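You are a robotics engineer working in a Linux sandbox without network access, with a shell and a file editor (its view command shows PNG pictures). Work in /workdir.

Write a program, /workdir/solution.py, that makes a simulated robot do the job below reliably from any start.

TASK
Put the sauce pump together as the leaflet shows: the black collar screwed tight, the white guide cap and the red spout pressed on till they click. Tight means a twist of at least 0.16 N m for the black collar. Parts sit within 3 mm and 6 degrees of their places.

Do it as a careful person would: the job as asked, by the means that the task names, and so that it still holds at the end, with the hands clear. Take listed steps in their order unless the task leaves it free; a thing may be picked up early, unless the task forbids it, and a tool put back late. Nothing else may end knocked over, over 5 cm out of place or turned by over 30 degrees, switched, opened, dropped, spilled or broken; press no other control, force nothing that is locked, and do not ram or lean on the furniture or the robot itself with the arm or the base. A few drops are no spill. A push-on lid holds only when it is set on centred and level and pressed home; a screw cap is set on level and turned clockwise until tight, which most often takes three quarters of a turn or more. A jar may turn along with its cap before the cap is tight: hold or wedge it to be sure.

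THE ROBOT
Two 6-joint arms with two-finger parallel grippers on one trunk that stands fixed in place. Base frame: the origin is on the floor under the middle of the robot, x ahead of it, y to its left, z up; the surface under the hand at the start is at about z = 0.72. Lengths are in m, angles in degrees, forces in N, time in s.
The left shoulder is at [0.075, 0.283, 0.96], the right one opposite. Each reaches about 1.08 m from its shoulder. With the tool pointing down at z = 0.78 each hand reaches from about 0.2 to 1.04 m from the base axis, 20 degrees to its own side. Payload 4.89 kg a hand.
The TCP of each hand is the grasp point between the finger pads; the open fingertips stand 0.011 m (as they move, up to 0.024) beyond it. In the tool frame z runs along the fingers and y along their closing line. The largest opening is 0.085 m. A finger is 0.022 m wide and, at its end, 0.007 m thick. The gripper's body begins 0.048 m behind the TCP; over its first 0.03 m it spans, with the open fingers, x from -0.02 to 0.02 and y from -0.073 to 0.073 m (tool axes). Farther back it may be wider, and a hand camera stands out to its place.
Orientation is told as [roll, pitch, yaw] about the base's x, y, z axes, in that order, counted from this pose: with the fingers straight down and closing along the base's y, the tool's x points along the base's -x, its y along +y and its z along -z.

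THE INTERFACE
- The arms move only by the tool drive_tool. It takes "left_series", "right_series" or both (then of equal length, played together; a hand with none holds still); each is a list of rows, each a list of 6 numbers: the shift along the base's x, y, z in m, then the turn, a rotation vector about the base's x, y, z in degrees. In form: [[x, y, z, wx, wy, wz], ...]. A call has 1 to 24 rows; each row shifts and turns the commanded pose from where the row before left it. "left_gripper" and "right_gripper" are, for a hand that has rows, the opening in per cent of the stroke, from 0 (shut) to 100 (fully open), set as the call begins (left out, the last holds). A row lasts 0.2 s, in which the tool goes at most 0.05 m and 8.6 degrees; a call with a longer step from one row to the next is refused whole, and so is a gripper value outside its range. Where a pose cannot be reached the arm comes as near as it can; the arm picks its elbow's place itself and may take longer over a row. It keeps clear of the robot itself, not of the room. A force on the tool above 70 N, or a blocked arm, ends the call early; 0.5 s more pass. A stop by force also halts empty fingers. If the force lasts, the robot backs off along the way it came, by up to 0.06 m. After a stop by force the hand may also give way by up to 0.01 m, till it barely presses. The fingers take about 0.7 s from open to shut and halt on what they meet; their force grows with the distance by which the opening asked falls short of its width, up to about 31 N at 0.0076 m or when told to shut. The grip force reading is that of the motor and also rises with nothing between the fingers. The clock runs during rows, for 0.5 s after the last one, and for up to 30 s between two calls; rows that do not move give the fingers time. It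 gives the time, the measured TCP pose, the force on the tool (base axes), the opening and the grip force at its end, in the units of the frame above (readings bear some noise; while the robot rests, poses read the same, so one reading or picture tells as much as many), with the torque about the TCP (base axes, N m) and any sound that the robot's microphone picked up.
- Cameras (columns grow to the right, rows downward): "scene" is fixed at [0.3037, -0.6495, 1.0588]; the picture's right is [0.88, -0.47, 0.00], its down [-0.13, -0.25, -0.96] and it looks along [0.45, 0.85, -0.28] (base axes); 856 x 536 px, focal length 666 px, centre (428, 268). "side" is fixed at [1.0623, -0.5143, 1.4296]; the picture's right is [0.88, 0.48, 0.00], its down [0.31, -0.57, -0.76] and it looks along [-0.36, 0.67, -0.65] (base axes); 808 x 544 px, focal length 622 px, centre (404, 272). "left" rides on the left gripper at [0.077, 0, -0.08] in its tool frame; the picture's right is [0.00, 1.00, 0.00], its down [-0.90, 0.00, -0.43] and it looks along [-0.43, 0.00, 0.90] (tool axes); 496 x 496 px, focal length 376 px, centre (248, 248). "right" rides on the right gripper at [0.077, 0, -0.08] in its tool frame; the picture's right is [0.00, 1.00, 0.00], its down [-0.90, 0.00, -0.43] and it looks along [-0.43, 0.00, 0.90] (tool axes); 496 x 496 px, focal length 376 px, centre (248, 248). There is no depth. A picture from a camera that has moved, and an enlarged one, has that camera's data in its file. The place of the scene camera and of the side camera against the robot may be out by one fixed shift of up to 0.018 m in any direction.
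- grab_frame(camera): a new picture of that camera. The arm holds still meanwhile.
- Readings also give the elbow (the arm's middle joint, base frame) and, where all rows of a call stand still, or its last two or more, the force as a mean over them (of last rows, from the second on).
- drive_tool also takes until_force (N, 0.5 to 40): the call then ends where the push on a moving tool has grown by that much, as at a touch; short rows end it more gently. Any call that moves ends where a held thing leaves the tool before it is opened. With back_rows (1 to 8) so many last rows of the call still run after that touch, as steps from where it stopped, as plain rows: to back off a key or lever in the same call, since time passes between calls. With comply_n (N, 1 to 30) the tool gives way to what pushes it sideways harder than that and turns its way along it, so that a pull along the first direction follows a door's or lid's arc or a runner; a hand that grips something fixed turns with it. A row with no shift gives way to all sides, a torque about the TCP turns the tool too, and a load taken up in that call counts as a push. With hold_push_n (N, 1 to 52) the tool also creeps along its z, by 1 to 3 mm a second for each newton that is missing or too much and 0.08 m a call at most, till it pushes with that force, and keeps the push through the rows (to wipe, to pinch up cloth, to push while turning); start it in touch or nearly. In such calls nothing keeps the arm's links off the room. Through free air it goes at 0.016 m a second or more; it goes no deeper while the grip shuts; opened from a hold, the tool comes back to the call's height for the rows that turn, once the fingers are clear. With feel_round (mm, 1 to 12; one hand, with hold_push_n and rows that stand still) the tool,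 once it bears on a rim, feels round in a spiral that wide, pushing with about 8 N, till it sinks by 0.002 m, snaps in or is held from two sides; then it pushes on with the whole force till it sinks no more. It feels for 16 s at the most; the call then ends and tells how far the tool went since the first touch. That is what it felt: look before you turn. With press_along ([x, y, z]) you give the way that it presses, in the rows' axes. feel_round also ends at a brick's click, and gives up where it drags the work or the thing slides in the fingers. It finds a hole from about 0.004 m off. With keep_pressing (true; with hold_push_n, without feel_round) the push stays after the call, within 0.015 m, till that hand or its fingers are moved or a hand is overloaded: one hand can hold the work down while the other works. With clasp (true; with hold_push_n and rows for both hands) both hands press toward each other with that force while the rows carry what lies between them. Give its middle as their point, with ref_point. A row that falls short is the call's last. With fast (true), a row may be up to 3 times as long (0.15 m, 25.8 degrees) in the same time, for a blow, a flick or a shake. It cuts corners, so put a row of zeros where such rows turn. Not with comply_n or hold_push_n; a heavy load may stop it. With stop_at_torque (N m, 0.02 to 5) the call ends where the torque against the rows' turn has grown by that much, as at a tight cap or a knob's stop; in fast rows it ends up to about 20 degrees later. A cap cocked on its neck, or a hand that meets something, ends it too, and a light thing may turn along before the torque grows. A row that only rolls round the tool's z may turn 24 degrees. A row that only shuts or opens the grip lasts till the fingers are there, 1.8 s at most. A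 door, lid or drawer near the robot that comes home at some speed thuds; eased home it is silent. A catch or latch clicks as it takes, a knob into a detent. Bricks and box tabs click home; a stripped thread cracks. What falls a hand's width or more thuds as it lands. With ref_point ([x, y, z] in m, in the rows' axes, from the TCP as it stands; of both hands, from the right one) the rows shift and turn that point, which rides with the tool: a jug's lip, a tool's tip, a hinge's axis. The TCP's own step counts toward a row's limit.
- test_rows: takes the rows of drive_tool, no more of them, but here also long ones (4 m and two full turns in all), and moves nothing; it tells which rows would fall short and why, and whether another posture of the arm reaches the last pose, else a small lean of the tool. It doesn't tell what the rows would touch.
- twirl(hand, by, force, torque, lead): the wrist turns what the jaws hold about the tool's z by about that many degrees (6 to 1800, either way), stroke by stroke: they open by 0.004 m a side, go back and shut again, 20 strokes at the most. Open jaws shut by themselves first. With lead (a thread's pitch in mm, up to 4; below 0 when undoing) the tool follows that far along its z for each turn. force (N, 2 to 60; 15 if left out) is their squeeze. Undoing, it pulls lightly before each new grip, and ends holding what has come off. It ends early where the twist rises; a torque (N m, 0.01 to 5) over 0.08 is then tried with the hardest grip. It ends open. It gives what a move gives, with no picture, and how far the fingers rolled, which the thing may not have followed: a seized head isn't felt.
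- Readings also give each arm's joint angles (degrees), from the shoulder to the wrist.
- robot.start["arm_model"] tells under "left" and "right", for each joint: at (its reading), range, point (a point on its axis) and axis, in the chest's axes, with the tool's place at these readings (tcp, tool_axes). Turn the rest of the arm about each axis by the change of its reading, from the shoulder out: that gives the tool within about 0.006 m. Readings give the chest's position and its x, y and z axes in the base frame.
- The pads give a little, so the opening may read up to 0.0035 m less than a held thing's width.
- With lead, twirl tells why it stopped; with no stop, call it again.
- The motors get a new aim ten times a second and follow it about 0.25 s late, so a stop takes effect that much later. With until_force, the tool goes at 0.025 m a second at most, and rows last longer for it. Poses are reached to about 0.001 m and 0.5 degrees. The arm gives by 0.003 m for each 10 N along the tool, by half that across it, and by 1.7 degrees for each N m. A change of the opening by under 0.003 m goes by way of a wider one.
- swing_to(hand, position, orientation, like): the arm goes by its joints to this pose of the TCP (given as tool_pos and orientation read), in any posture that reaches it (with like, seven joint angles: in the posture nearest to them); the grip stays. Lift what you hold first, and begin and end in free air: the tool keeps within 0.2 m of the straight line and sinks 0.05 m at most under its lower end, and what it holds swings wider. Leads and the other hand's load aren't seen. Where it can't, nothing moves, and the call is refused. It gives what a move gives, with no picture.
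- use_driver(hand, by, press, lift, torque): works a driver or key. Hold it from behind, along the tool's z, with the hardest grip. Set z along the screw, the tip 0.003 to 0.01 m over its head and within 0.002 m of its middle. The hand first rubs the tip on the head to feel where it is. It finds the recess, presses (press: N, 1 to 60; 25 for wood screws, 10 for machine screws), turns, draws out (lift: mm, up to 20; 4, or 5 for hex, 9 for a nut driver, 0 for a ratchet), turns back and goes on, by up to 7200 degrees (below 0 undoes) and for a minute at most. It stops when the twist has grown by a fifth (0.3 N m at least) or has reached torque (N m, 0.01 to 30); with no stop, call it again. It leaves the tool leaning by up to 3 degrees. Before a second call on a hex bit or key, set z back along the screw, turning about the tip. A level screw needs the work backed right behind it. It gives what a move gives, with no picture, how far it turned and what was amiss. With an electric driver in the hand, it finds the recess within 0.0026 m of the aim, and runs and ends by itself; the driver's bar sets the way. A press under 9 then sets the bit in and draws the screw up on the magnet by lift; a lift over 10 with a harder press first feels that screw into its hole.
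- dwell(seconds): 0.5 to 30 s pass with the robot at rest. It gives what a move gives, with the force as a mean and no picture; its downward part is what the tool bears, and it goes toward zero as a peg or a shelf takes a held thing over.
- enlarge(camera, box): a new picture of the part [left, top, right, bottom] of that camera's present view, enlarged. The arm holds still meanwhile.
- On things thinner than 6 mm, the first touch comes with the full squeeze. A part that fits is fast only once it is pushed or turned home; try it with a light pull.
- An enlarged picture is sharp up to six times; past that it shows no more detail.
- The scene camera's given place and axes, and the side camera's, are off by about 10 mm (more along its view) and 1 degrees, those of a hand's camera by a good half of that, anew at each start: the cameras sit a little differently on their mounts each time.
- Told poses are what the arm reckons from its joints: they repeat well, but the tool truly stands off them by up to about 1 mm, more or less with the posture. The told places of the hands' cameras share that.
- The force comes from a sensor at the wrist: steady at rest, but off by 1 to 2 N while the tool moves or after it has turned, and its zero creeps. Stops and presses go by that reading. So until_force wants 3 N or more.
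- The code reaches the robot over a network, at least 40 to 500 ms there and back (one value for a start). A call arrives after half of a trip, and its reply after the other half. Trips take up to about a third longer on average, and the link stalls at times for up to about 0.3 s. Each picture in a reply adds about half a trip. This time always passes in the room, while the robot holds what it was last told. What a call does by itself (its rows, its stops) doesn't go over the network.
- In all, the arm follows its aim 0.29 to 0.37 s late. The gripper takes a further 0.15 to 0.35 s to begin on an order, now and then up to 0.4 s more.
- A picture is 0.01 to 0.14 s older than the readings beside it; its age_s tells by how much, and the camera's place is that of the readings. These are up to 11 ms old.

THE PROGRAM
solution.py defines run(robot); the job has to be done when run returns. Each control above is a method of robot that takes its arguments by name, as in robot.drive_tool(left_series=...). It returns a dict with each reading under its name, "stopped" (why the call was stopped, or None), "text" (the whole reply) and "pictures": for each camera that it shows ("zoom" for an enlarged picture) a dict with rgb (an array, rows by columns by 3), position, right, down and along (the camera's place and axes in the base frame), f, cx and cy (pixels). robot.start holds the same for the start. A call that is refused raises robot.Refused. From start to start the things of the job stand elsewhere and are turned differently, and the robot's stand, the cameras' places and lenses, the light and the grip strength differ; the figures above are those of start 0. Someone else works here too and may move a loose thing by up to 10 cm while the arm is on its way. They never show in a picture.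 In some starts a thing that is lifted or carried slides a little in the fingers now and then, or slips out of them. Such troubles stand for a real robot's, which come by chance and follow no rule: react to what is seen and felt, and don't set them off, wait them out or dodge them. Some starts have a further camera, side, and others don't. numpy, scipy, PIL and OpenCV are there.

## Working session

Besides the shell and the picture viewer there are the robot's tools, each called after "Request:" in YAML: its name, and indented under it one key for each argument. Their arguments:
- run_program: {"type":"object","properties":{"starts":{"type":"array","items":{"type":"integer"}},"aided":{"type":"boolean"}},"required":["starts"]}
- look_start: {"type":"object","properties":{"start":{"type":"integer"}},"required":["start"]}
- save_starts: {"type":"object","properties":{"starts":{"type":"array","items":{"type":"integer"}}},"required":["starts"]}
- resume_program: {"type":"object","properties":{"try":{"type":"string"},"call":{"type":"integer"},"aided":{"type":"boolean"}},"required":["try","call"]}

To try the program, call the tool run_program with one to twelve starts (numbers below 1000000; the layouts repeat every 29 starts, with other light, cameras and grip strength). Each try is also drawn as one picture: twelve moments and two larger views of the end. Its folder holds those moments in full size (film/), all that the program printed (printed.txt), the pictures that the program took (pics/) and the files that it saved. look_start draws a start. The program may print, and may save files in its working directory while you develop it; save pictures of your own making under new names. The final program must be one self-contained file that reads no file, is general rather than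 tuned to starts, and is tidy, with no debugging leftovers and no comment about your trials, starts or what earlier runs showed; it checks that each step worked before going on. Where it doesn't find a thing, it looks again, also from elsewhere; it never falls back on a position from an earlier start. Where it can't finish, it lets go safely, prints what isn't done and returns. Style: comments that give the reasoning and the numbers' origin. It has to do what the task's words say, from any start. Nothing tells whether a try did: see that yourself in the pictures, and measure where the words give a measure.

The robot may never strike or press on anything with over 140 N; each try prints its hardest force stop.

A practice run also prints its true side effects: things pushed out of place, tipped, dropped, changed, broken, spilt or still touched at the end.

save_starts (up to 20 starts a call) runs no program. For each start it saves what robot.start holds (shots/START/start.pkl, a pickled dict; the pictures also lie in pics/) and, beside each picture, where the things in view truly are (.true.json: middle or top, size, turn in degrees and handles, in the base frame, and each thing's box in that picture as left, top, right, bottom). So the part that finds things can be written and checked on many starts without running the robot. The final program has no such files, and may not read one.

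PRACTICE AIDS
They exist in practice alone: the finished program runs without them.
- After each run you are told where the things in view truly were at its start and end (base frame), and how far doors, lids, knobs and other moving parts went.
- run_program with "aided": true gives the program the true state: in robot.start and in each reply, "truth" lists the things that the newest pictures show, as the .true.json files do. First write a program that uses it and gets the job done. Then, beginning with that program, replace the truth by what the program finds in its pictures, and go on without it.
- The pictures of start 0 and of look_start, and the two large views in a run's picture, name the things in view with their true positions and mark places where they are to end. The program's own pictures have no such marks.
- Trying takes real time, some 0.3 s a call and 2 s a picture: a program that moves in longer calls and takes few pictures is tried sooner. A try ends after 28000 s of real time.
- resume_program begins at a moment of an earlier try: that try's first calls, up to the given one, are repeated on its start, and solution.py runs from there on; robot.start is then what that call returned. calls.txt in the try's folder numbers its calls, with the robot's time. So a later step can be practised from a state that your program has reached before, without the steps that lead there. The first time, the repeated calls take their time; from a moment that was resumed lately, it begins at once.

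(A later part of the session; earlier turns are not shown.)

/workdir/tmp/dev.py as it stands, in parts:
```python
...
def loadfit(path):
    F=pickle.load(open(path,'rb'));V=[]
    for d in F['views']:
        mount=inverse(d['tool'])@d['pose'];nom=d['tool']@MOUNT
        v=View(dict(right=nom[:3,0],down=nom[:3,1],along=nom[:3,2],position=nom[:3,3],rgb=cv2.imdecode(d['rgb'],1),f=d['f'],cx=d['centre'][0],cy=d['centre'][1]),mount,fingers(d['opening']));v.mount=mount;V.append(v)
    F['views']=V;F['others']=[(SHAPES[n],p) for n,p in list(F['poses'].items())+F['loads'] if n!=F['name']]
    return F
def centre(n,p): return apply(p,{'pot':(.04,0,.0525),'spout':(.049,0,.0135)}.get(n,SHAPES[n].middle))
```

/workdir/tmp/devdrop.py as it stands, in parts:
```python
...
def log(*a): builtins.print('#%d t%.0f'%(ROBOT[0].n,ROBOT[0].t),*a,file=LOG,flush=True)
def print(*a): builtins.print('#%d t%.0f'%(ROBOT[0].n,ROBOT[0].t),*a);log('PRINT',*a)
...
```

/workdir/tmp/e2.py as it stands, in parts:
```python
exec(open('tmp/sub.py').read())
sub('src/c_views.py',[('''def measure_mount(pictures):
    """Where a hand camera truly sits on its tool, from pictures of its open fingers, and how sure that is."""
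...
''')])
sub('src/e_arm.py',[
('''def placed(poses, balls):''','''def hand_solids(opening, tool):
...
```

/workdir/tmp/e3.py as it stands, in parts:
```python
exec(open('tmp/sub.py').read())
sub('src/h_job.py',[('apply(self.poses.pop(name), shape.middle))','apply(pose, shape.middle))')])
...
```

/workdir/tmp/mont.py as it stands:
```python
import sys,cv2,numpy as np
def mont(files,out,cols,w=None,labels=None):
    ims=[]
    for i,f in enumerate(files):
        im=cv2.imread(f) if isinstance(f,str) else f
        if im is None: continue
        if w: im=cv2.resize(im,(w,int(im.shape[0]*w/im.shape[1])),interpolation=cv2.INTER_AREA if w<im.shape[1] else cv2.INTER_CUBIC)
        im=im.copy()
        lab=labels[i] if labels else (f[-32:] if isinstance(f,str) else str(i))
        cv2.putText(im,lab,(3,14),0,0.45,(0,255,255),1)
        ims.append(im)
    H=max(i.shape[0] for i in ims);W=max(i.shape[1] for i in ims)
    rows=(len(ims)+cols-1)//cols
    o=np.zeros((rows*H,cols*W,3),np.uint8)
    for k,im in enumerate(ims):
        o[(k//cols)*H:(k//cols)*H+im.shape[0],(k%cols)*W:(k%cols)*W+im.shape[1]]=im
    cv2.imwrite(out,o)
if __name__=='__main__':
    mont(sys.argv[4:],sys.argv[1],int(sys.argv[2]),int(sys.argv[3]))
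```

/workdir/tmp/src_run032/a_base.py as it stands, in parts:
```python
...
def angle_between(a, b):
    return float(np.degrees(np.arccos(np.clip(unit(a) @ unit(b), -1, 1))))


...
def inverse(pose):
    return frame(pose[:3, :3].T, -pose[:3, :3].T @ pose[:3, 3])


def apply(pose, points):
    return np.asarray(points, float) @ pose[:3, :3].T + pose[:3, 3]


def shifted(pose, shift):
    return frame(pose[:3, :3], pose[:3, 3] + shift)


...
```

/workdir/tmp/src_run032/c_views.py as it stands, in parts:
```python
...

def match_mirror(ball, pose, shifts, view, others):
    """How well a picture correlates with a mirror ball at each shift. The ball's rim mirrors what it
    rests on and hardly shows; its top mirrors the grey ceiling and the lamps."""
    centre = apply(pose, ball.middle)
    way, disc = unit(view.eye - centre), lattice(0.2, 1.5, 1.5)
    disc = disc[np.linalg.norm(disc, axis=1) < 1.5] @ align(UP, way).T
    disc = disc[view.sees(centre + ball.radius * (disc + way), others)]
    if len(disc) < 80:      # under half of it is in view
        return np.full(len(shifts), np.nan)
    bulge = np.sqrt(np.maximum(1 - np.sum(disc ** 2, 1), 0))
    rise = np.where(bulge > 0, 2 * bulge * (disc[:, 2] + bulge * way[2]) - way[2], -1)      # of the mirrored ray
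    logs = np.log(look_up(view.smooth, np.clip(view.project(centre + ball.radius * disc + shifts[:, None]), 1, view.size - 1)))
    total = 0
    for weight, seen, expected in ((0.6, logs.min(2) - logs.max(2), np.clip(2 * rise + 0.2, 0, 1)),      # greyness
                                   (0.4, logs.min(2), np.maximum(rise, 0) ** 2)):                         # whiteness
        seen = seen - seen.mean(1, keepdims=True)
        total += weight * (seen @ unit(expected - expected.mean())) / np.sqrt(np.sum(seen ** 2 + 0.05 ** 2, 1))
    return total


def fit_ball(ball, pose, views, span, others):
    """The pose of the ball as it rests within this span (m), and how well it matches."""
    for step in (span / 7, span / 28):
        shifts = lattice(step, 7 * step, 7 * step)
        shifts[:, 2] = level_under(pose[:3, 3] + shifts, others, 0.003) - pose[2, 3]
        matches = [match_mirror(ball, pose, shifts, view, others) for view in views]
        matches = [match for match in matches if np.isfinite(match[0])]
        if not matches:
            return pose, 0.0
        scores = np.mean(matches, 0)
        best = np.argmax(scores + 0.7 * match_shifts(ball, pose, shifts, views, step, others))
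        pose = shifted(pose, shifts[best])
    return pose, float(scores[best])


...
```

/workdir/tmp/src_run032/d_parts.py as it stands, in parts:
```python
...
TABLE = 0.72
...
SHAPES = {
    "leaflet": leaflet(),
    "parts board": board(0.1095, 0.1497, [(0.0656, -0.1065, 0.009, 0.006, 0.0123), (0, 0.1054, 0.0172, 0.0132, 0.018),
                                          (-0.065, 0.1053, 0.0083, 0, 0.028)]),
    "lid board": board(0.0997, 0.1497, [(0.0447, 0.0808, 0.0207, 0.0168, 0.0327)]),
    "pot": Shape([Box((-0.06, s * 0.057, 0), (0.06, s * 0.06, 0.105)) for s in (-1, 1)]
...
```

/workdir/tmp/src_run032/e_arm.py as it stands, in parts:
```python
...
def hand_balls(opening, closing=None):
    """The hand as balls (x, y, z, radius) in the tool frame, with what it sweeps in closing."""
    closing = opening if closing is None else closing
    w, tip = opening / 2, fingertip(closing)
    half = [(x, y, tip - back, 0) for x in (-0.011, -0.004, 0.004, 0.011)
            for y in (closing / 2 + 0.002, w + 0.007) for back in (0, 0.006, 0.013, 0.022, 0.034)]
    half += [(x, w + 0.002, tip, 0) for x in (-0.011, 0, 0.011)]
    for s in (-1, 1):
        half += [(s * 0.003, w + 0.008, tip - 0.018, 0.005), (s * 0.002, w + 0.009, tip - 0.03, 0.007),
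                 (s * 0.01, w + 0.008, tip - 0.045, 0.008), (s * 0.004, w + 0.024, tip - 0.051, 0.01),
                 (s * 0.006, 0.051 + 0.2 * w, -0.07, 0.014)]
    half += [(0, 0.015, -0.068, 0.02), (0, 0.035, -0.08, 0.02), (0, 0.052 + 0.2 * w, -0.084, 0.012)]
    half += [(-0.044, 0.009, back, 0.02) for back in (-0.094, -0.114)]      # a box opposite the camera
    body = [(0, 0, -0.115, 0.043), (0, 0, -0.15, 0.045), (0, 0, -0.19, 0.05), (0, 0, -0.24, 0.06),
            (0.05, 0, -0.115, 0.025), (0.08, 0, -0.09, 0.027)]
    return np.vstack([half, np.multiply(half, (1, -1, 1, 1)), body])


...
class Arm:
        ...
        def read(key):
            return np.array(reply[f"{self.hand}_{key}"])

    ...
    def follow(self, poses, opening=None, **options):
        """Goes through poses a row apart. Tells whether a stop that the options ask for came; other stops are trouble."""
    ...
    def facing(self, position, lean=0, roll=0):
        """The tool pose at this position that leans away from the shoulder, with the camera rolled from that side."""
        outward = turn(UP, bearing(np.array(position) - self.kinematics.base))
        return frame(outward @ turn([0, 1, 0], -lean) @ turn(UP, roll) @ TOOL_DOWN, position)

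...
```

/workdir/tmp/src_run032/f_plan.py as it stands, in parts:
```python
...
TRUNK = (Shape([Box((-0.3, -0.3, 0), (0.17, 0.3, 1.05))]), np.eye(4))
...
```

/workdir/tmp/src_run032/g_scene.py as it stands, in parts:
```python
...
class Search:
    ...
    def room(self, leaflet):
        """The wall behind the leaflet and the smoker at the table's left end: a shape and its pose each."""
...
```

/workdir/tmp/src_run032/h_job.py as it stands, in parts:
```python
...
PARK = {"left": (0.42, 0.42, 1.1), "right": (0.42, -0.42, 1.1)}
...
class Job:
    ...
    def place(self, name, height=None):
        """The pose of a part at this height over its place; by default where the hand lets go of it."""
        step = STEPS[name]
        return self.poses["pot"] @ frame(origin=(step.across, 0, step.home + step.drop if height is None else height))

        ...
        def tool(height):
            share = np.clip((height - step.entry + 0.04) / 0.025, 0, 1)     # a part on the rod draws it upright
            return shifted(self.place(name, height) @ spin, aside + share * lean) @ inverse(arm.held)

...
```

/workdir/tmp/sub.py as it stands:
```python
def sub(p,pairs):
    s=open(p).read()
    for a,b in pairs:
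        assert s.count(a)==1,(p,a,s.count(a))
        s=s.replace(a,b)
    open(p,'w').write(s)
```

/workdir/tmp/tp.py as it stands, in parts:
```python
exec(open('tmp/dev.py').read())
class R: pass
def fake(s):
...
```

```bash
cd /workdir; grep -E "^#(9[0-7]|12[6-9]|13[0-3]) " runs/032_start60/log.txt | cut -c1-200; python3 tmp/mont.py /tmp/m.jpg 2 992 runs/032_start60/f031_ball.jpg runs/032_start60/f033_ball.jpg runs/032_start60/f013_barrel.jpg runs/032_start60/f035_ball.jpg
```

```text
#90 t249 FIT f011 inspect barrel share 0.74 moved [ 0.1 -0.1 -0.3 -0.1 -0.  -0. ] at [1073.1  360.3  718.7] ERR [-1.   0.3 -1.3] tilt 0 true 0 0.7s
#90 t249 FIT f012 inspect barrel share 0.74 moved [-0.  -0.  -1.3  0.  -0.  -0. ] at [1073.   360.3  718.7] ERR [-1.   0.3 -1.3] tilt 0 true 0 0.6s
#90 t249 PLAN barrel ('left', 'cost 5.7 lean 30', 0.048, False) 0.4s
#91 t254     drive l 10 {'left_gripper': 56.5} [1.0401, 0.3705, 0.8291] F [-5.7, -4.6, 0.5] T [0.81, -0.69, 0.25] o 0.0481 
#92 t254 FIT f013 pick barrel share 0.65 moved [-0.2 -0.1 -0.   0.  -0.   0. ] at [1072.9  360.2  718.7] ERR [-1.1  0.2 -1.3] tilt 0 true 0 0.3s
#93 t256     drive l 1  [1.0466, 0.3682, 0.8161] F [-5.2, -4.2, 0.5] T [0.75, -0.62, 0.19] o 0.0481 
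#94 t258     drive l 9 {'until_force': 5} [1.0683, 0.3613, 0.7778] F [-0.2, -0.3, 0.3] T [0.03, -0.01, 0.02] o 0.0481 
#95 t260     drive l 1 {'left_gripper': 28.2} [1.0682, 0.3613, 0.7779] F [0.3, -0.2, 1.2] T [-0.02, 0.01, 0.0] o 0.0368 
#96 t262     drive l 1 {'left_gripper': 56.6} [1.0682, 0.3612, 0.7779] F [0.0, -0.2, 0.3] T [0.04, 0.03, 0.02] o 0.0481 
#97 t263     drive l 2  [1.0397, 0.3701, 0.8291] F [0.3, -0.3, 0.2] T [0.04, 0.06, 0.01] o 0.0481 
#97 t263 PRINT barrel: the fingers missed the barrel
#126 t352 FIT f014 inspect barrel share 0.76 moved [-0.4 -0.   0.1  0.   0.1  0. ] at [1072.9  359.8  719. ] ERR [-1.1 -0.2 -1. ] tilt 0 true 0 1.0s
#126 t352 FIT f015 inspect barrel share 0.76 moved [ 0.  -0.  -0.9  0.  -0.   0. ] at [1072.9  359.8  719.1] ERR [-1.1 -0.2 -0.9] tilt 0 true 0 0.8s
#126 t352 PLAN barrel ('left', 'cost 5.8 lean 30', 0.048, False) 0.4s
#127 t360     drive l 21 {'left_gripper': 56.5} [1.0384, 0.3643, 0.8307] F [4.2, 2.8, 0.3] T [-0.53, 0.55, -0.1] o 0.0481 
#128 t360 FIT f016 pick barrel share 0.83 moved [ 0.6  0.3  0.1  0.  -0.   0. ] at [1073.5  360.1  719.2] ERR [-0.5  0.1 -0.8] tilt 0 true 0 0.3s
#129 t362     drive l 1  [1.0465, 0.3633, 0.8166] F [3.6, 2.7, 0.0] T [-0.53, 0.44, -0.08] o 0.0481 
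#130 t365     drive l 9 {'until_force': 5} [1.0692, 0.3603, 0.7783] F [0.2, 0.3, -0.1] T [-0.02, 0.04, -0.03] o 0.0481 
#131 t367     drive l 1 {'left_gripper': 28.2} [1.069, 0.3603, 0.7785] F [0.1, 0.2, 0.8] T [-0.01, 0.05, -0.01] o 0.0351 
#132 t369     drive l 3  [1.0692, 0.3603, 0.7985] F [0.2, 0.2, -0.4] T [-0.01, 0.05, -0.03] o 0.0348 
#133 t373     drive l 13  [0.8028, 0.3296, 0.8925] F [1.5, 1.9, -1.7] T [-0.3, 0.16, -0.11] o 0.0348 
```

View /tmp/m.jpg

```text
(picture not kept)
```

```bash
cd /workdir; cat > tmp/t42.py <<'EOF'
import glob,re
W=dict(lid=.042,barrel=.032,collar=.053,ball=.016,spring=.0235,piston=.01,cap=.039,ring=.024,cup=.051,spout=.038)
from collections import defaultdict
R=defaultdict(list)
for f in sorted(glob.glob('runs/0[23]*/log.txt')):
    plan=None
    for l in open(f):
        m=re.search(r"PLAN (\w+) \('(\w+)', 'cost ([\d.]+) lean (\d+)'",l)
        if m: plan=m;continue
        if plan:
            m=re.search(r"drive . 1 \{'\w+_gripper': ([\d.]+)\} \[.*?, .*?, ([\d.]+)\].* o ([\d.]+)",l)
            if m and abs(float(m[1])*.00085-(W[plan[1]]-.008))<.0005:
                R[plan[1],int(plan[4])].append((round((float(m[3])-W[plan[1]])*1e3,1),f.split('/')[1][1:],m[2]));plan=None
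for k in sorted(R):
    v=sorted(R[k]);print(k,len(v),[x for x in v if abs(x[0])>1.2 or k==('barrel',30)])
EOF
python3 tmp/t42.py
```

```text
('ball', 0) 38 []
('ball', 15) 5 []
('ball', 30) 2 []
('barrel', 0) 30 [(-1.3, '20_start5', '0.8508'), (-1.3, '32_start62', '0.8502')]
('barrel', 15) 16 []
('barrel', 30) 14 [(-1.3, '22_start6', '0.7773'), (-1.2, '22_start13', '0.7559'), (-0.8, '32_start65', '0.7772'), (-0.7, '20_start30', '0.7791'), (-0.4, '20_start31', '0.7785'), (-0.3, '22_start7', '0.7794'), (-0.3, '32_start62', '0.7471'), (-0.2, '20_start5', '0.7785'), (0.0, '24_start30', '0.7787'), (0.1, '22_start31', '0.7778'), (2.0, '24_start35', '0.778'), (3.1, '32_start60', '0.7785'), (3.2, '24_start34', '0.7783'), (4.8, '32_start60', '0.7779')]
('barrel', 45) 2 []
('barrel', 60) 2 []
('cap', 0) 34 [(-1.6, '22_start8', '0.7492'), (-1.5, '20_start31', '0.7454'), (-1.5, '24_start35', '0.744'), (-1.4, '22_start13', '0.7526'), (-1.4, '24_start37', '0.7502')]
('cap', 15) 7 []
('cap', 30) 2 []
('collar', 0) 53 []
('collar', 15) 4 []
('collar', 30) 3 []
('cup', 0) 25 []
('cup', 15) 10 []
('cup', 30) 6 []
('cup', 45) 6 []
('cup', 180) 2 []
('lid', 0) 52 [(-1.7, '22_start17', '0.7627'), (-1.7, '22_start7', '0.7631'), (-1.7, '24_start42', '0.764'), (-1.7, '24_start48', '0.7612'), (-1.7, '32_start60', '0.7626'), (-1.7, '32_start61', '0.7624'), (-1.7, '32_start62', '0.7597'), (-1.7, '32_start67', '0.763'), (-1.7, '32_start69', '0.7631'), (-1.7, '32_start74', '0.763'), (-1.6, '24_start32', '0.7619'), (-1.6, '24_start37', '0.7627'), (-1.5, '20_start16', '0.7629'), (-1.5, '20_start3', '0.7634'), (-1.5, '22_start10', '0.7634'), (-1.5, '22_start16', '0.7637'), (-1.5, '24_start29', '0.7627'), (-1.5, '24_start30', '0.7638'), (-1.5, '24_start39', '0.7628'), (-1.5, '24_start46', '0.7635'), (-1.5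, '32_start58', '0.762'), (-1.5, '32_start65', '0.7625'), (-1.5, '32_start72', '0.7646'), (-1.4, '22_start8', '0.7621')]
('lid', 15) 3 [(-1.6, '22_start12', '0.7646'), (-1.5, '24_start41', '0.7648')]
('piston', 0) 32 []
('piston', 15) 8 []
('piston', 45) 2 []
('piston', 60) 2 []
('piston', 90) 15 []
('ring', 0) 37 [(-8.4, '27_start34', '0.7472'), (-1.3, '22_start6', '0.7461')]
('ring', 15) 7 [(-8.1, '24_start48', '0.748')]
('spout', 0) 42 [(-7.5, '22_start10', '0.746')]
('spout', 15) 7 []
('spout', 135) 1 [(-1.5, '32_start70', '0.7679')]
('spout', 150) 1 []
('spout', 180) 5 []
('spring', 0) 39 []
('spring', 15) 5 []
('spring', 30) 1 []
('spring', 45) 2 []
('spring', 60) 1 []
('spring', 90) 3 []
```

```bash
cd /workdir; cat > /tmp/e4.py <<'EOF'
exec(open('tmp/sub.py').read())
sub('src/e_arm.py',[('''    half += [(0, 0.015, -0.068, 0.02),''','''    half += [(x, y, z, 0.006) for x in (-0.0135, 0, 0.0135)         # the link that the finger swings on
             for y, z in np.linspace((closing / 2 + 0.0075, tip - 0.0445), (0.0132, -0.0772), 5)[:3]]
    half += [(0, 0.015, -0.068, 0.02),''')])
EOF
python3 /tmp/e4.py; export OMP_NUM_THREADS=1 OPENBLAS_NUM_THREADS=1
cat > tmp/t43.py <<'EOF'
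import sys
A=sys.argv[1:];sys.argv=sys.argv[:1]
exec(open('tmp/tp.py').read())
for s in map(int,A):
    job=fake(s);job.fixtures=[TRUNK,*job.search.room(job.poses['leaflet'])];job.cur='barrel';job.poses['lid']=job.place('lid');job.fitted=['lid']
    for arm in job.arms: arm.follow([arm.facing(PARK[arm.hand])],.085)
    p=job.plan('barrel');h=p and inverse(p.tool)@job.poses['barrel']
    print(s,job.poses['barrel'][:3,3],p and (p.arm.hand,round(p.cost,1),p.direct,round(angle_between(-p.tool[:3,2],job.poses['barrel'][:3,2])),apply(inverse(h),(0,0,.015)).round(3)),flush=True)
EOF
python3 tmp/t43.py 1 2 5 6 7 9 11 12 13 15 17 18 19 > /tmp/o43.txt 2>&1 &
cat > tmp/t44.py <<'EOF'
exec(open('tmp/dev.py').read())
import re
src=open('src/c_views.py').read();base=src[src.index('def match_mirror'):src.index('def fit_ball')]
variants={'old':base,
 'clip.5':base.replace('logs.min(2) - logs.max(2),','np.maximum(logs.min(2) - logs.max(2), -0.5),'),
 'clip.4':base.replace('logs.min(2) - logs.max(2),','np.maximum(logs.min(2) - logs.max(2), -0.4),'),
 'clip.4max':base.replace('logs.min(2) - logs.max(2),','np.maximum(logs.min(2) - logs.max(2), -0.4),').replace('(0.4, logs.min(2),','(0.4, logs[..., 2],'),
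 'clip.3':base.replace('logs.min(2) - logs.max(2),','np.maximum(logs.min(2) - logs.max(2), -0.3),')}
R={k:[] for k in variants};lab=[]
for f in sorted(glob.glob('runs/0[23]*/log.txt')):
    prev=None
    for l in open(f):
        m=re.search(r'(#\d+) .*FIT (f\d+) (inspect|pick) ball',l)
        if m and m[1]!=prev:
            prev=m[1];F=loadfit(f[:-7]+m[2]+'.pkl')
            if F['pose'][2,3]>TABLE+.012 or not F['truth']: continue
            true=np.linalg.norm(centre('ball',F['pose'])-F['truth']['centre'])<.012
            for off in ((0,0,0),(.02,0,0)) if true and m[3]=='inspect' else ((0,0,0),):
                lab.append((f[6:-8]+m[2],m[3],true and not off[0]))
                for k,v in variants.items():
                    exec(v);p,sc=fit_ball(SHAPES['ball'],shifted(F['pose'],np.array(off)),F['views'],F['span'] if not off[0] else .006,F['others'])
                    R[k].append((sc,np.linalg.norm((centre('ball',p)-F['truth']['centre'])[:2])*1e3))
T=np.array([x[2] for x in lab]);I=np.array([x[1]=='inspect' for x in lab])
for k,v in R.items():
    v=np.array(v);print(k,'inspect true low',np.sort(v[T&I,0])[:6],'pick low',np.sort(v[T&~I,0])[:4],'false high',np.sort(v[~T,0])[-6:],'err',np.sort(v[T,1])[-5:],'mean %.2f'%v[T,1].mean())
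print(T.sum(),(~T).sum())
EOF
python3 tmp/t44.py; wait; cat /tmp/o43.txt
```

```text
old inspect true low [0.38 0.41 0.48 0.5  0.53 0.55] pick low [0.   0.46 0.5  0.5 ] false high [0.2  0.22 0.24 0.25 0.28 0.35] err [1.53 1.57 2.03 2.14 2.43] mean 0.77
clip.5 inspect true low [0.48 0.48 0.5  0.54 0.57 0.58] pick low [0.   0.47 0.5  0.5 ] false high [0.2  0.22 0.24 0.25 0.28 0.35] err [1.53 1.57 2.03 2.14 2.43] mean 0.77
clip.4 inspect true low [0.48 0.51 0.53 0.56 0.58 0.58] pick low [0.   0.49 0.5  0.51] false high [0.14 0.15 0.15 0.22 0.23 0.35] err [1.53 1.57 2.03 2.14 2.43] mean 0.77
clip.4max inspect true low [0.48 0.53 0.55 0.55 0.57 0.58] pick low [0.   0.48 0.5  0.5 ] false high [0.15 0.15 0.15 0.22 0.23 0.35] err [1.53 1.57 2.03 2.14 2.43] mean 0.77
clip.3 inspect true low [0.49 0.55 0.55 0.57 0.57 0.57] pick low [0.   0.5  0.5  0.52] false high [0.13 0.13 0.14 0.14 0.15 0.35] err [1.53 1.57 2.03 2.14 2.43] mean 0.77
96 52
1 [1.   0.12 0.72] ('left', np.float64(6.6), False, 45, array([-0.  ,  0.  ,  0.05]))
2 [1.07 0.36 0.72] ('left', np.float64(6.6), False, 45, array([ 0.  , -0.  ,  0.05]))
5 [1.02 0.19 0.72] ('left', np.float64(6.7), False, 45, array([-0.  ,  0.  ,  0.05]))
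6 [1.   0.13 0.72] ('left', np.float64(6.6), False, 45, array([ 0.  , -0.  ,  0.05]))
7 [0.99 0.02 0.72] ('right', np.float64(6.8), False, 45, array([-0.  ,  0.  ,  0.05]))
9 [0.72 0.2  0.72] ('left', np.float64(2.4), True, 15, array([-0.  , -0.  ,  0.12]))
11 [0.72 0.31 0.73] ('left', np.float64(2.4), True, 15, array([-0.  ,  0.  ,  0.12]))
12 [0.98 0.18 0.73] ('left', np.float64(2.5), True, 15, array([0.  , 0.  , 0.12]))
13 [0.82 0.52 0.74] ('left', np.float64(8.4), False, 60, array([0.  , 0.  , 0.05]))
15 [1.03 0.36 0.72] ('left', np.float64(3.9), True, 15, array([-0.  , -0.  ,  0.12]))
17 [1.04 0.42 0.72] ('left', np.float64(4.2), True, 15, array([-0.  , -0.  ,  0.12]))
18 [1.08 0.19 0.72] ('left', np.float64(6.7), False, 45, array([-0.  , -0.  ,  0.05]))
19 [0.91 0.12 0.73] ('left', np.float64(2.5), True, 15, array([0.  , 0.  , 0.12]))
```

```bash
cd /workdir; wc -l src/*.py; ls runs | tail -5
```

```text
   172 src/a_base.py
   118 src/b_solids.py
   253 src/c_views.py
   129 src/d_parts.py
   207 src/e_arm.py
   177 src/f_plan.py
   225 src/g_scene.py
   752 src/h_job.py
  2033 total
032_start70
032_start72
032_start74
032_start76
032_start77
```

```bash
cd /workdir; cat src/a_base.py src/b_solids.py
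```

```text
import contextlib
import itertools
from typing import NamedTuple

import cv2
import numpy as np
from scipy import ndimage
from scipy.spatial.transform import Rotation

UP = np.array([0.0, 0.0, 1.0])
TOOL_DOWN = np.diag([-1.0, 1.0, -1.0])      # the tool's axes at orientation [0, 0, 0]


# ---------------------------------------------------------------- geometry

def unit(v):
    v = np.asarray(v, float)
    return v / np.maximum(np.linalg.norm(v, axis=-1, keepdims=True), 1e-12)


def turn(axis, degrees):
    return Rotation.from_rotvec(unit(axis) * np.radians(degrees)).as_matrix()


def heading(degrees):
    return np.array([np.cos(np.radians(degrees)), np.sin(np.radians(degrees)), 0.0])


def bearing(v):
    return float(np.degrees(np.arctan2(v[1], v[0])))


def angle_between(a, b):
    return float(np.degrees(np.arccos(np.clip(unit(a) @ unit(b), -1, 1))))


def wrap(degrees, period=360.0):
    return (degrees + period / 2) % period - period / 2


def align(a, b):
    """The least rotation that takes direction a to direction b."""
    axis = np.cross(a, b)
    if np.linalg.norm(axis) < 1e-9:
        axis = np.cross(a, [1.0, 0.01, 0.0])
    return turn(axis, angle_between(a, b))


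def frame(rotation=np.eye(3), origin=(0, 0, 0)):
    pose = np.eye(4)
    pose[:3, :3], pose[:3, 3] = rotation, origin
    return pose


def inverse(pose):
    return frame(pose[:3, :3].T, -pose[:3, :3].T @ pose[:3, 3])


def apply(pose, points):
    return np.asarray(points, float) @ pose[:3, :3].T + pose[:3, 3]


def shifted(pose, shift):
    return frame(pose[:3, :3], pose[:3, 3] + shift)


def nudged(pose, step):
    """The pose shifted by step[:3] and turned by step[3:] (radians), both in its own axes."""
    return pose @ frame(Rotation.from_rotvec(step[3:]).as_matrix(), step[:3])


def difference(a, b):
    """The row (shift, rotation vector in degrees) that leads from pose a to pose b."""
    spin = Rotation.from_matrix(b[:3, :3] @ a[:3, :3].T).as_rotvec(degrees=True)
    return np.r_[b[:3, 3] - a[:3, 3], spin]


def stepped(pose, row):
    return frame(Rotation.from_rotvec(row[3:], degrees=True).as_matrix() @ pose[:3, :3], pose[:3, 3] + row[:3])


def turned_about(point, axis, degrees):
    rotation = turn(axis, degrees)
    return frame(rotation, point - rotation @ point)


# ---------------------------------------------------------------- the arms

class Kinematics:
    """Forward and inverse kinematics of one arm, from robot.start["arm_model"]."""

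    JOINTS = [0, 1, 3, 4, 5, 6]             # the third of the seven readings is a dummy

    def __init__(self, start, hand):
        model = start["arm_model"][hand]
        chest = frame(np.array(start["chest axes"]).T, start["chest position"])
        self.home = np.array(model["at"])[self.JOINTS]
        self.range = np.array(model["range"])[self.JOINTS]
        self.points = apply(chest, model["point"])[self.JOINTS]
        self.axes = unit(np.array(model["axis"]) @ chest[:3, :3].T)[self.JOINTS]
        self.tool = chest @ frame(Rotation.from_matrix(np.array(model["tool_axes"]).T).as_matrix(),
                                  model["tcp"])
        p, a = self.points, self.axes
        self.base = p[0]
        wrist = p[5] + a[5] * ((p[4] - p[5]) @ a[5])        # where the last two axes cross
        self.hand_length = np.linalg.norm(wrist - self.tool[:3, 3])
        self.wrist_length = (wrist - p[4]) @ a[4]
        self.offset = (wrist - self.base) @ a[1]
        self.links = [self._in_plane(p[2] - p[1], a[1]), self._in_plane(p[3] - p[2], a[1])]

    @staticmethod
    def _in_plane(v, normal):
        return v - normal * (v @ normal)

    @staticmethod
    def _angle(a, b, axis):
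        """Signed angles in degrees from a to b about axis (all broadcast)."""
        along = np.sum(a * axis, -1) * np.sum(b * axis, -1)
        return np.degrees(np.arctan2(np.sum(np.cross(a, b) * axis, -1), np.sum(a * b, -1) - along))

    def link_poses(self, q):
        """How each link has moved from the start, for joint sets q (n by 6): n by 6 by 4 by 4."""
        q = np.atleast_2d(q)
        moved, out = np.tile(np.eye(4), (len(q), 1, 1)), []
        for j in range(6):
            step = np.tile(np.eye(4), (len(q), 1, 1))
            step[:, :3, :3] = Rotation.from_rotvec(
                np.radians(q[:, j] - self.home[j])[:, None] * self.axes[j]).as_matrix()
            step[:, :3, 3] = self.points[j] - step[:, :3, :3] @ self.points[j]
            moved = moved @ step
            out.append(moved)
        return np.stack(out, 1)

    def forward(self, q):
        return self.link_poses(q)[:, 5] @ self.tool

    def solve(self, poses):
        """Joints (n by 6, NaN where out of reach) for tool poses, in the start's kind of posture."""
        poses = np.asarray(poses).reshape(-1, 4, 4)
        a, z = self.axes, poses[:, :3, 2]
        wrist = poses[:, :3, 3] - self.hand_length * z
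        reach = wrist - self.base
        with np.errstate(invalid="ignore"):
            azimuth = (np.arctan2(reach[:, 1], reach[:, 0])
                       - np.arcsin(self.offset / np.hypot(reach[:, 0], reach[:, 1])))
            out = np.stack([np.cos(azimuth), np.sin(azimuth), 0 * azimuth], 1)
            side = np.cross(UP, out)
            axis5 = unit(np.cross(z, side)) * np.sign(np.cross(self.tool[:3, 2], a[1]) @ a[4])
            span = wrist - self.wrist_length * axis5 - self.base
            r, h = np.sum(span * out, 1), span[:, 2]
            upper, fore = (np.linalg.norm(link) for link in self.links)
            bend = np.arccos((r * r + h * h - upper ** 2 - fore ** 2) / (2 * upper * fore))
            lean = np.arctan2(r, h) - np.arctan2(fore * np.sin(bend), upper + fore * np.cos(bend))
        change = np.zeros((len(poses), 6))
        change[:, 0] = self._angle(a[1], side, a[0])
        change[:, 1] = np.degrees(lean) - self._angle(UP, self.links[0], a[1])
        change[:, 2] = np.degrees(bend) - self._angle(self.links[0], self.links[1], a[1])
        pitch = self._angle(UP, axis5, side) - self._angle(UP, a[4], a[1])
        change[:, 3] = (pitch - change[:, 1] - change[:, 2]) * np.sign(a[3] @ a[1])
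        change[:, 4] = self._angle(side, z, axis5) - self._angle(a[1], self.tool[:3, 2], a[4])
        change[:, 5] = ((self._angle(axis5, poses[:, :3, 0], z) - self._angle(a[4], self.tool[:3, 0], self.tool[:3, 2]))
                        * np.sign(a[5] @ self.tool[:3, 2]))
        middle = self.range.mean(1)
        return middle + wrap(self.home + change - middle)

    def margin(self, q):
        """Degrees left to the nearest joint limit or singular posture; negative if there are none."""
        q = np.atleast_2d(q)
        room = np.minimum(q - self.range[:, 0], self.range[:, 1] - q).min(1)
        # The arm is singular with its elbow or its wrist straight, and meets itself if they fold too far.
        room = np.minimum(room, np.minimum(q[:, 2:5] - (8, 10, 15), (158, 273, 143) - q[:, 2:5]).min(1))
        return np.nan_to_num(room, nan=-1.0)


# ---------------------------------------------------------------- shapes

class Tube:
    """A tube or cylinder about the z axis of its own frame."""

    def __init__(self, radius, z0, z1, bore=0.0, at=np.eye(4)):
        self.radius, self.z0, self.z1, self.bore, self.at = radius, z0, z1, bore, at
        self.middle = apply(at, [0, 0, (z0 + z1) / 2])
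        self.extent = np.hypot(radius, (z1 - z0) / 2)

    def distance(self, points):
        p = apply(inverse(self.at), points)
        r = np.hypot(p[..., 0], p[..., 1])
        across = np.maximum(r - self.radius, self.bore - r) if self.bore else r - self.radius
        along = np.maximum(self.z0 - p[..., 2], p[..., 2] - self.z1)
        return np.hypot(np.maximum(across, 0), np.maximum(along, 0)) + np.minimum(np.maximum(across, along), 0)

    def hides(self, points, eye, grow):
        p = apply(inverse(self.at), points)
        ray = apply(inverse(self.at), eye) - p + 1e-12
        t = np.sort([(self.z0 - grow - p[:, 2]) / ray[:, 2], (self.z1 + grow - p[:, 2]) / ray[:, 2]], 0)
        t0, t1 = np.maximum(t[0], 0), np.minimum(t[1], 1)
        nearest = np.clip(-np.sum(p[:, :2] * ray[:, :2], 1) / np.sum(ray[:, :2] ** 2, 1), t0, t1)
        r0, r1, least = (np.linalg.norm(p[:, :2] + s[:, None] * ray[:, :2], axis=1) for s in (t0, t1, nearest))
        return (t0 < t1) & (least < self.radius + grow) & (np.maximum(r0, r1) > (self.bore - grow) * (self.bore > 0))

    def corners(self):
        return apply(self.at, np.vstack([circle(self.radius, z, 24)[0] for z in (self.z0, self.z1)]))


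class Box:
    """A box between two corners in its own frame."""

    def __init__(self, low, high, at=np.eye(4)):
        self.half = np.abs(np.subtract(high, low)) / 2
        self.at = at @ frame(origin=np.add(low, high) / 2)
        self.middle, self.extent = self.at[:3, 3], np.linalg.norm(self.half)

    def distance(self, points):
        d = np.abs(apply(inverse(self.at), points)) - self.half
        return np.linalg.norm(np.maximum(d, 0), axis=-1) + np.minimum(d.max(-1), 0)

    def hides(self, points, eye, grow):
        p = apply(inverse(self.at), points)
        ray = apply(inverse(self.at), eye) - p + 1e-12
        t = np.sort([(-self.half - grow - p) / ray, (self.half + grow - p) / ray], 0)
        return np.maximum(t[0].max(1), 0) < np.minimum(t[1].min(1), 1)

    def corners(self):
        return apply(self.at, (np.indices((2, 2, 2)).reshape(3, 8).T * 2 - 1) * self.half)


def circle(radius, z, count, centre=(0, 0)):
    """Points and tangents of a level circle."""
    a = (np.arange(count) + 0.5) * 2 * np.pi / count
    return (np.c_[centre[0] + radius * np.cos(a), centre[1] + radius * np.sin(a), np.full(count, z)],
            np.c_[-np.sin(a), np.cos(a), np.zeros(count)])


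def segment(a, b, count):
    a, b = np.asarray(a, float), np.asarray(b, float)
    return a + np.outer((np.arange(count) + 0.5) / count, b - a), np.tile(unit(b - a), (count, 1))


def rectangle(x0, x1, y0, y1, z):
    corners = [(x0, y0, z), (x1, y0, z), (x1, y1, z), (x0, y1, z)]
    return list(zip(corners, corners[1:] + corners[:1]))


class Shape:
    """A rigid thing: solids that take up room, and the edges that a camera sees of it.

    circles are (radius, z) or (radius, z, centre); lines are (a, b); rods are (a, b, radius) and
    show as two outlines."""

    def __init__(self, solids, circles=(), lines=(), rods=()):
        self.solids, self.circles, self.lines, self.rods = solids, circles, lines, rods
        corners = np.vstack([s.corners() for s in solids])
        self.corners = corners
        self.middle = (corners.min(0) + corners.max(0)) / 2
        self.extent = np.linalg.norm(corners - self.middle, axis=1).max()

    def distance(self, points):
        return np.min([s.distance(points) for s in self.solids], 0)

    def hides(self, points, eye, grow=0.0):
        return np.any([s.hides(points, eye, grow) for s in self.solids], 0)

    def edges(self, eye, pitch):
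        """Points and tangents, about pitch apart, of the edges that can be seen from eye."""
        def count(length):
            return int(np.ceil(length / pitch))

        found = [circle(c[0], c[1], max(12, count(2 * np.pi * c[0])), *c[2:]) for c in self.circles]
        found += [segment(a, b, count(np.linalg.norm(np.subtract(a, b)))) for a, b in self.lines]
        for a, b, radius in self.rods:
            axis = unit(np.subtract(b, a))
            out = eye - a - axis * ((eye - a) @ axis)
            sine = radius / np.linalg.norm(out)
            for side in (-1, 1) if sine < 0.9 else ():
                shift = radius * (sine * unit(out) + side * np.sqrt(1 - sine ** 2) * np.cross(axis, unit(out)))
                found.append(segment(a + shift, b + shift, count(np.linalg.norm(np.subtract(a, b)))))
        points, tangents = (np.vstack(part) for part in zip(*found))
        seen = ~self.hides(points, eye, -0.0003)
        return points[seen], tangents[seen]


class Ball(Shape):
    def __init__(self, radius):
        super().__init__([Tube(0.94 * radius, 0.06 * radius, 1.94 * radius)])
        self.radius = radius

    def edges(self, eye, pitch):
        points, tangents = circle(self.radius, 0, max(16, int(2 * np.pi * self.radius / pitch)))
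        facing = align(UP, eye - self.middle).T
        return points @ facing + self.middle, tangents @ facing
```

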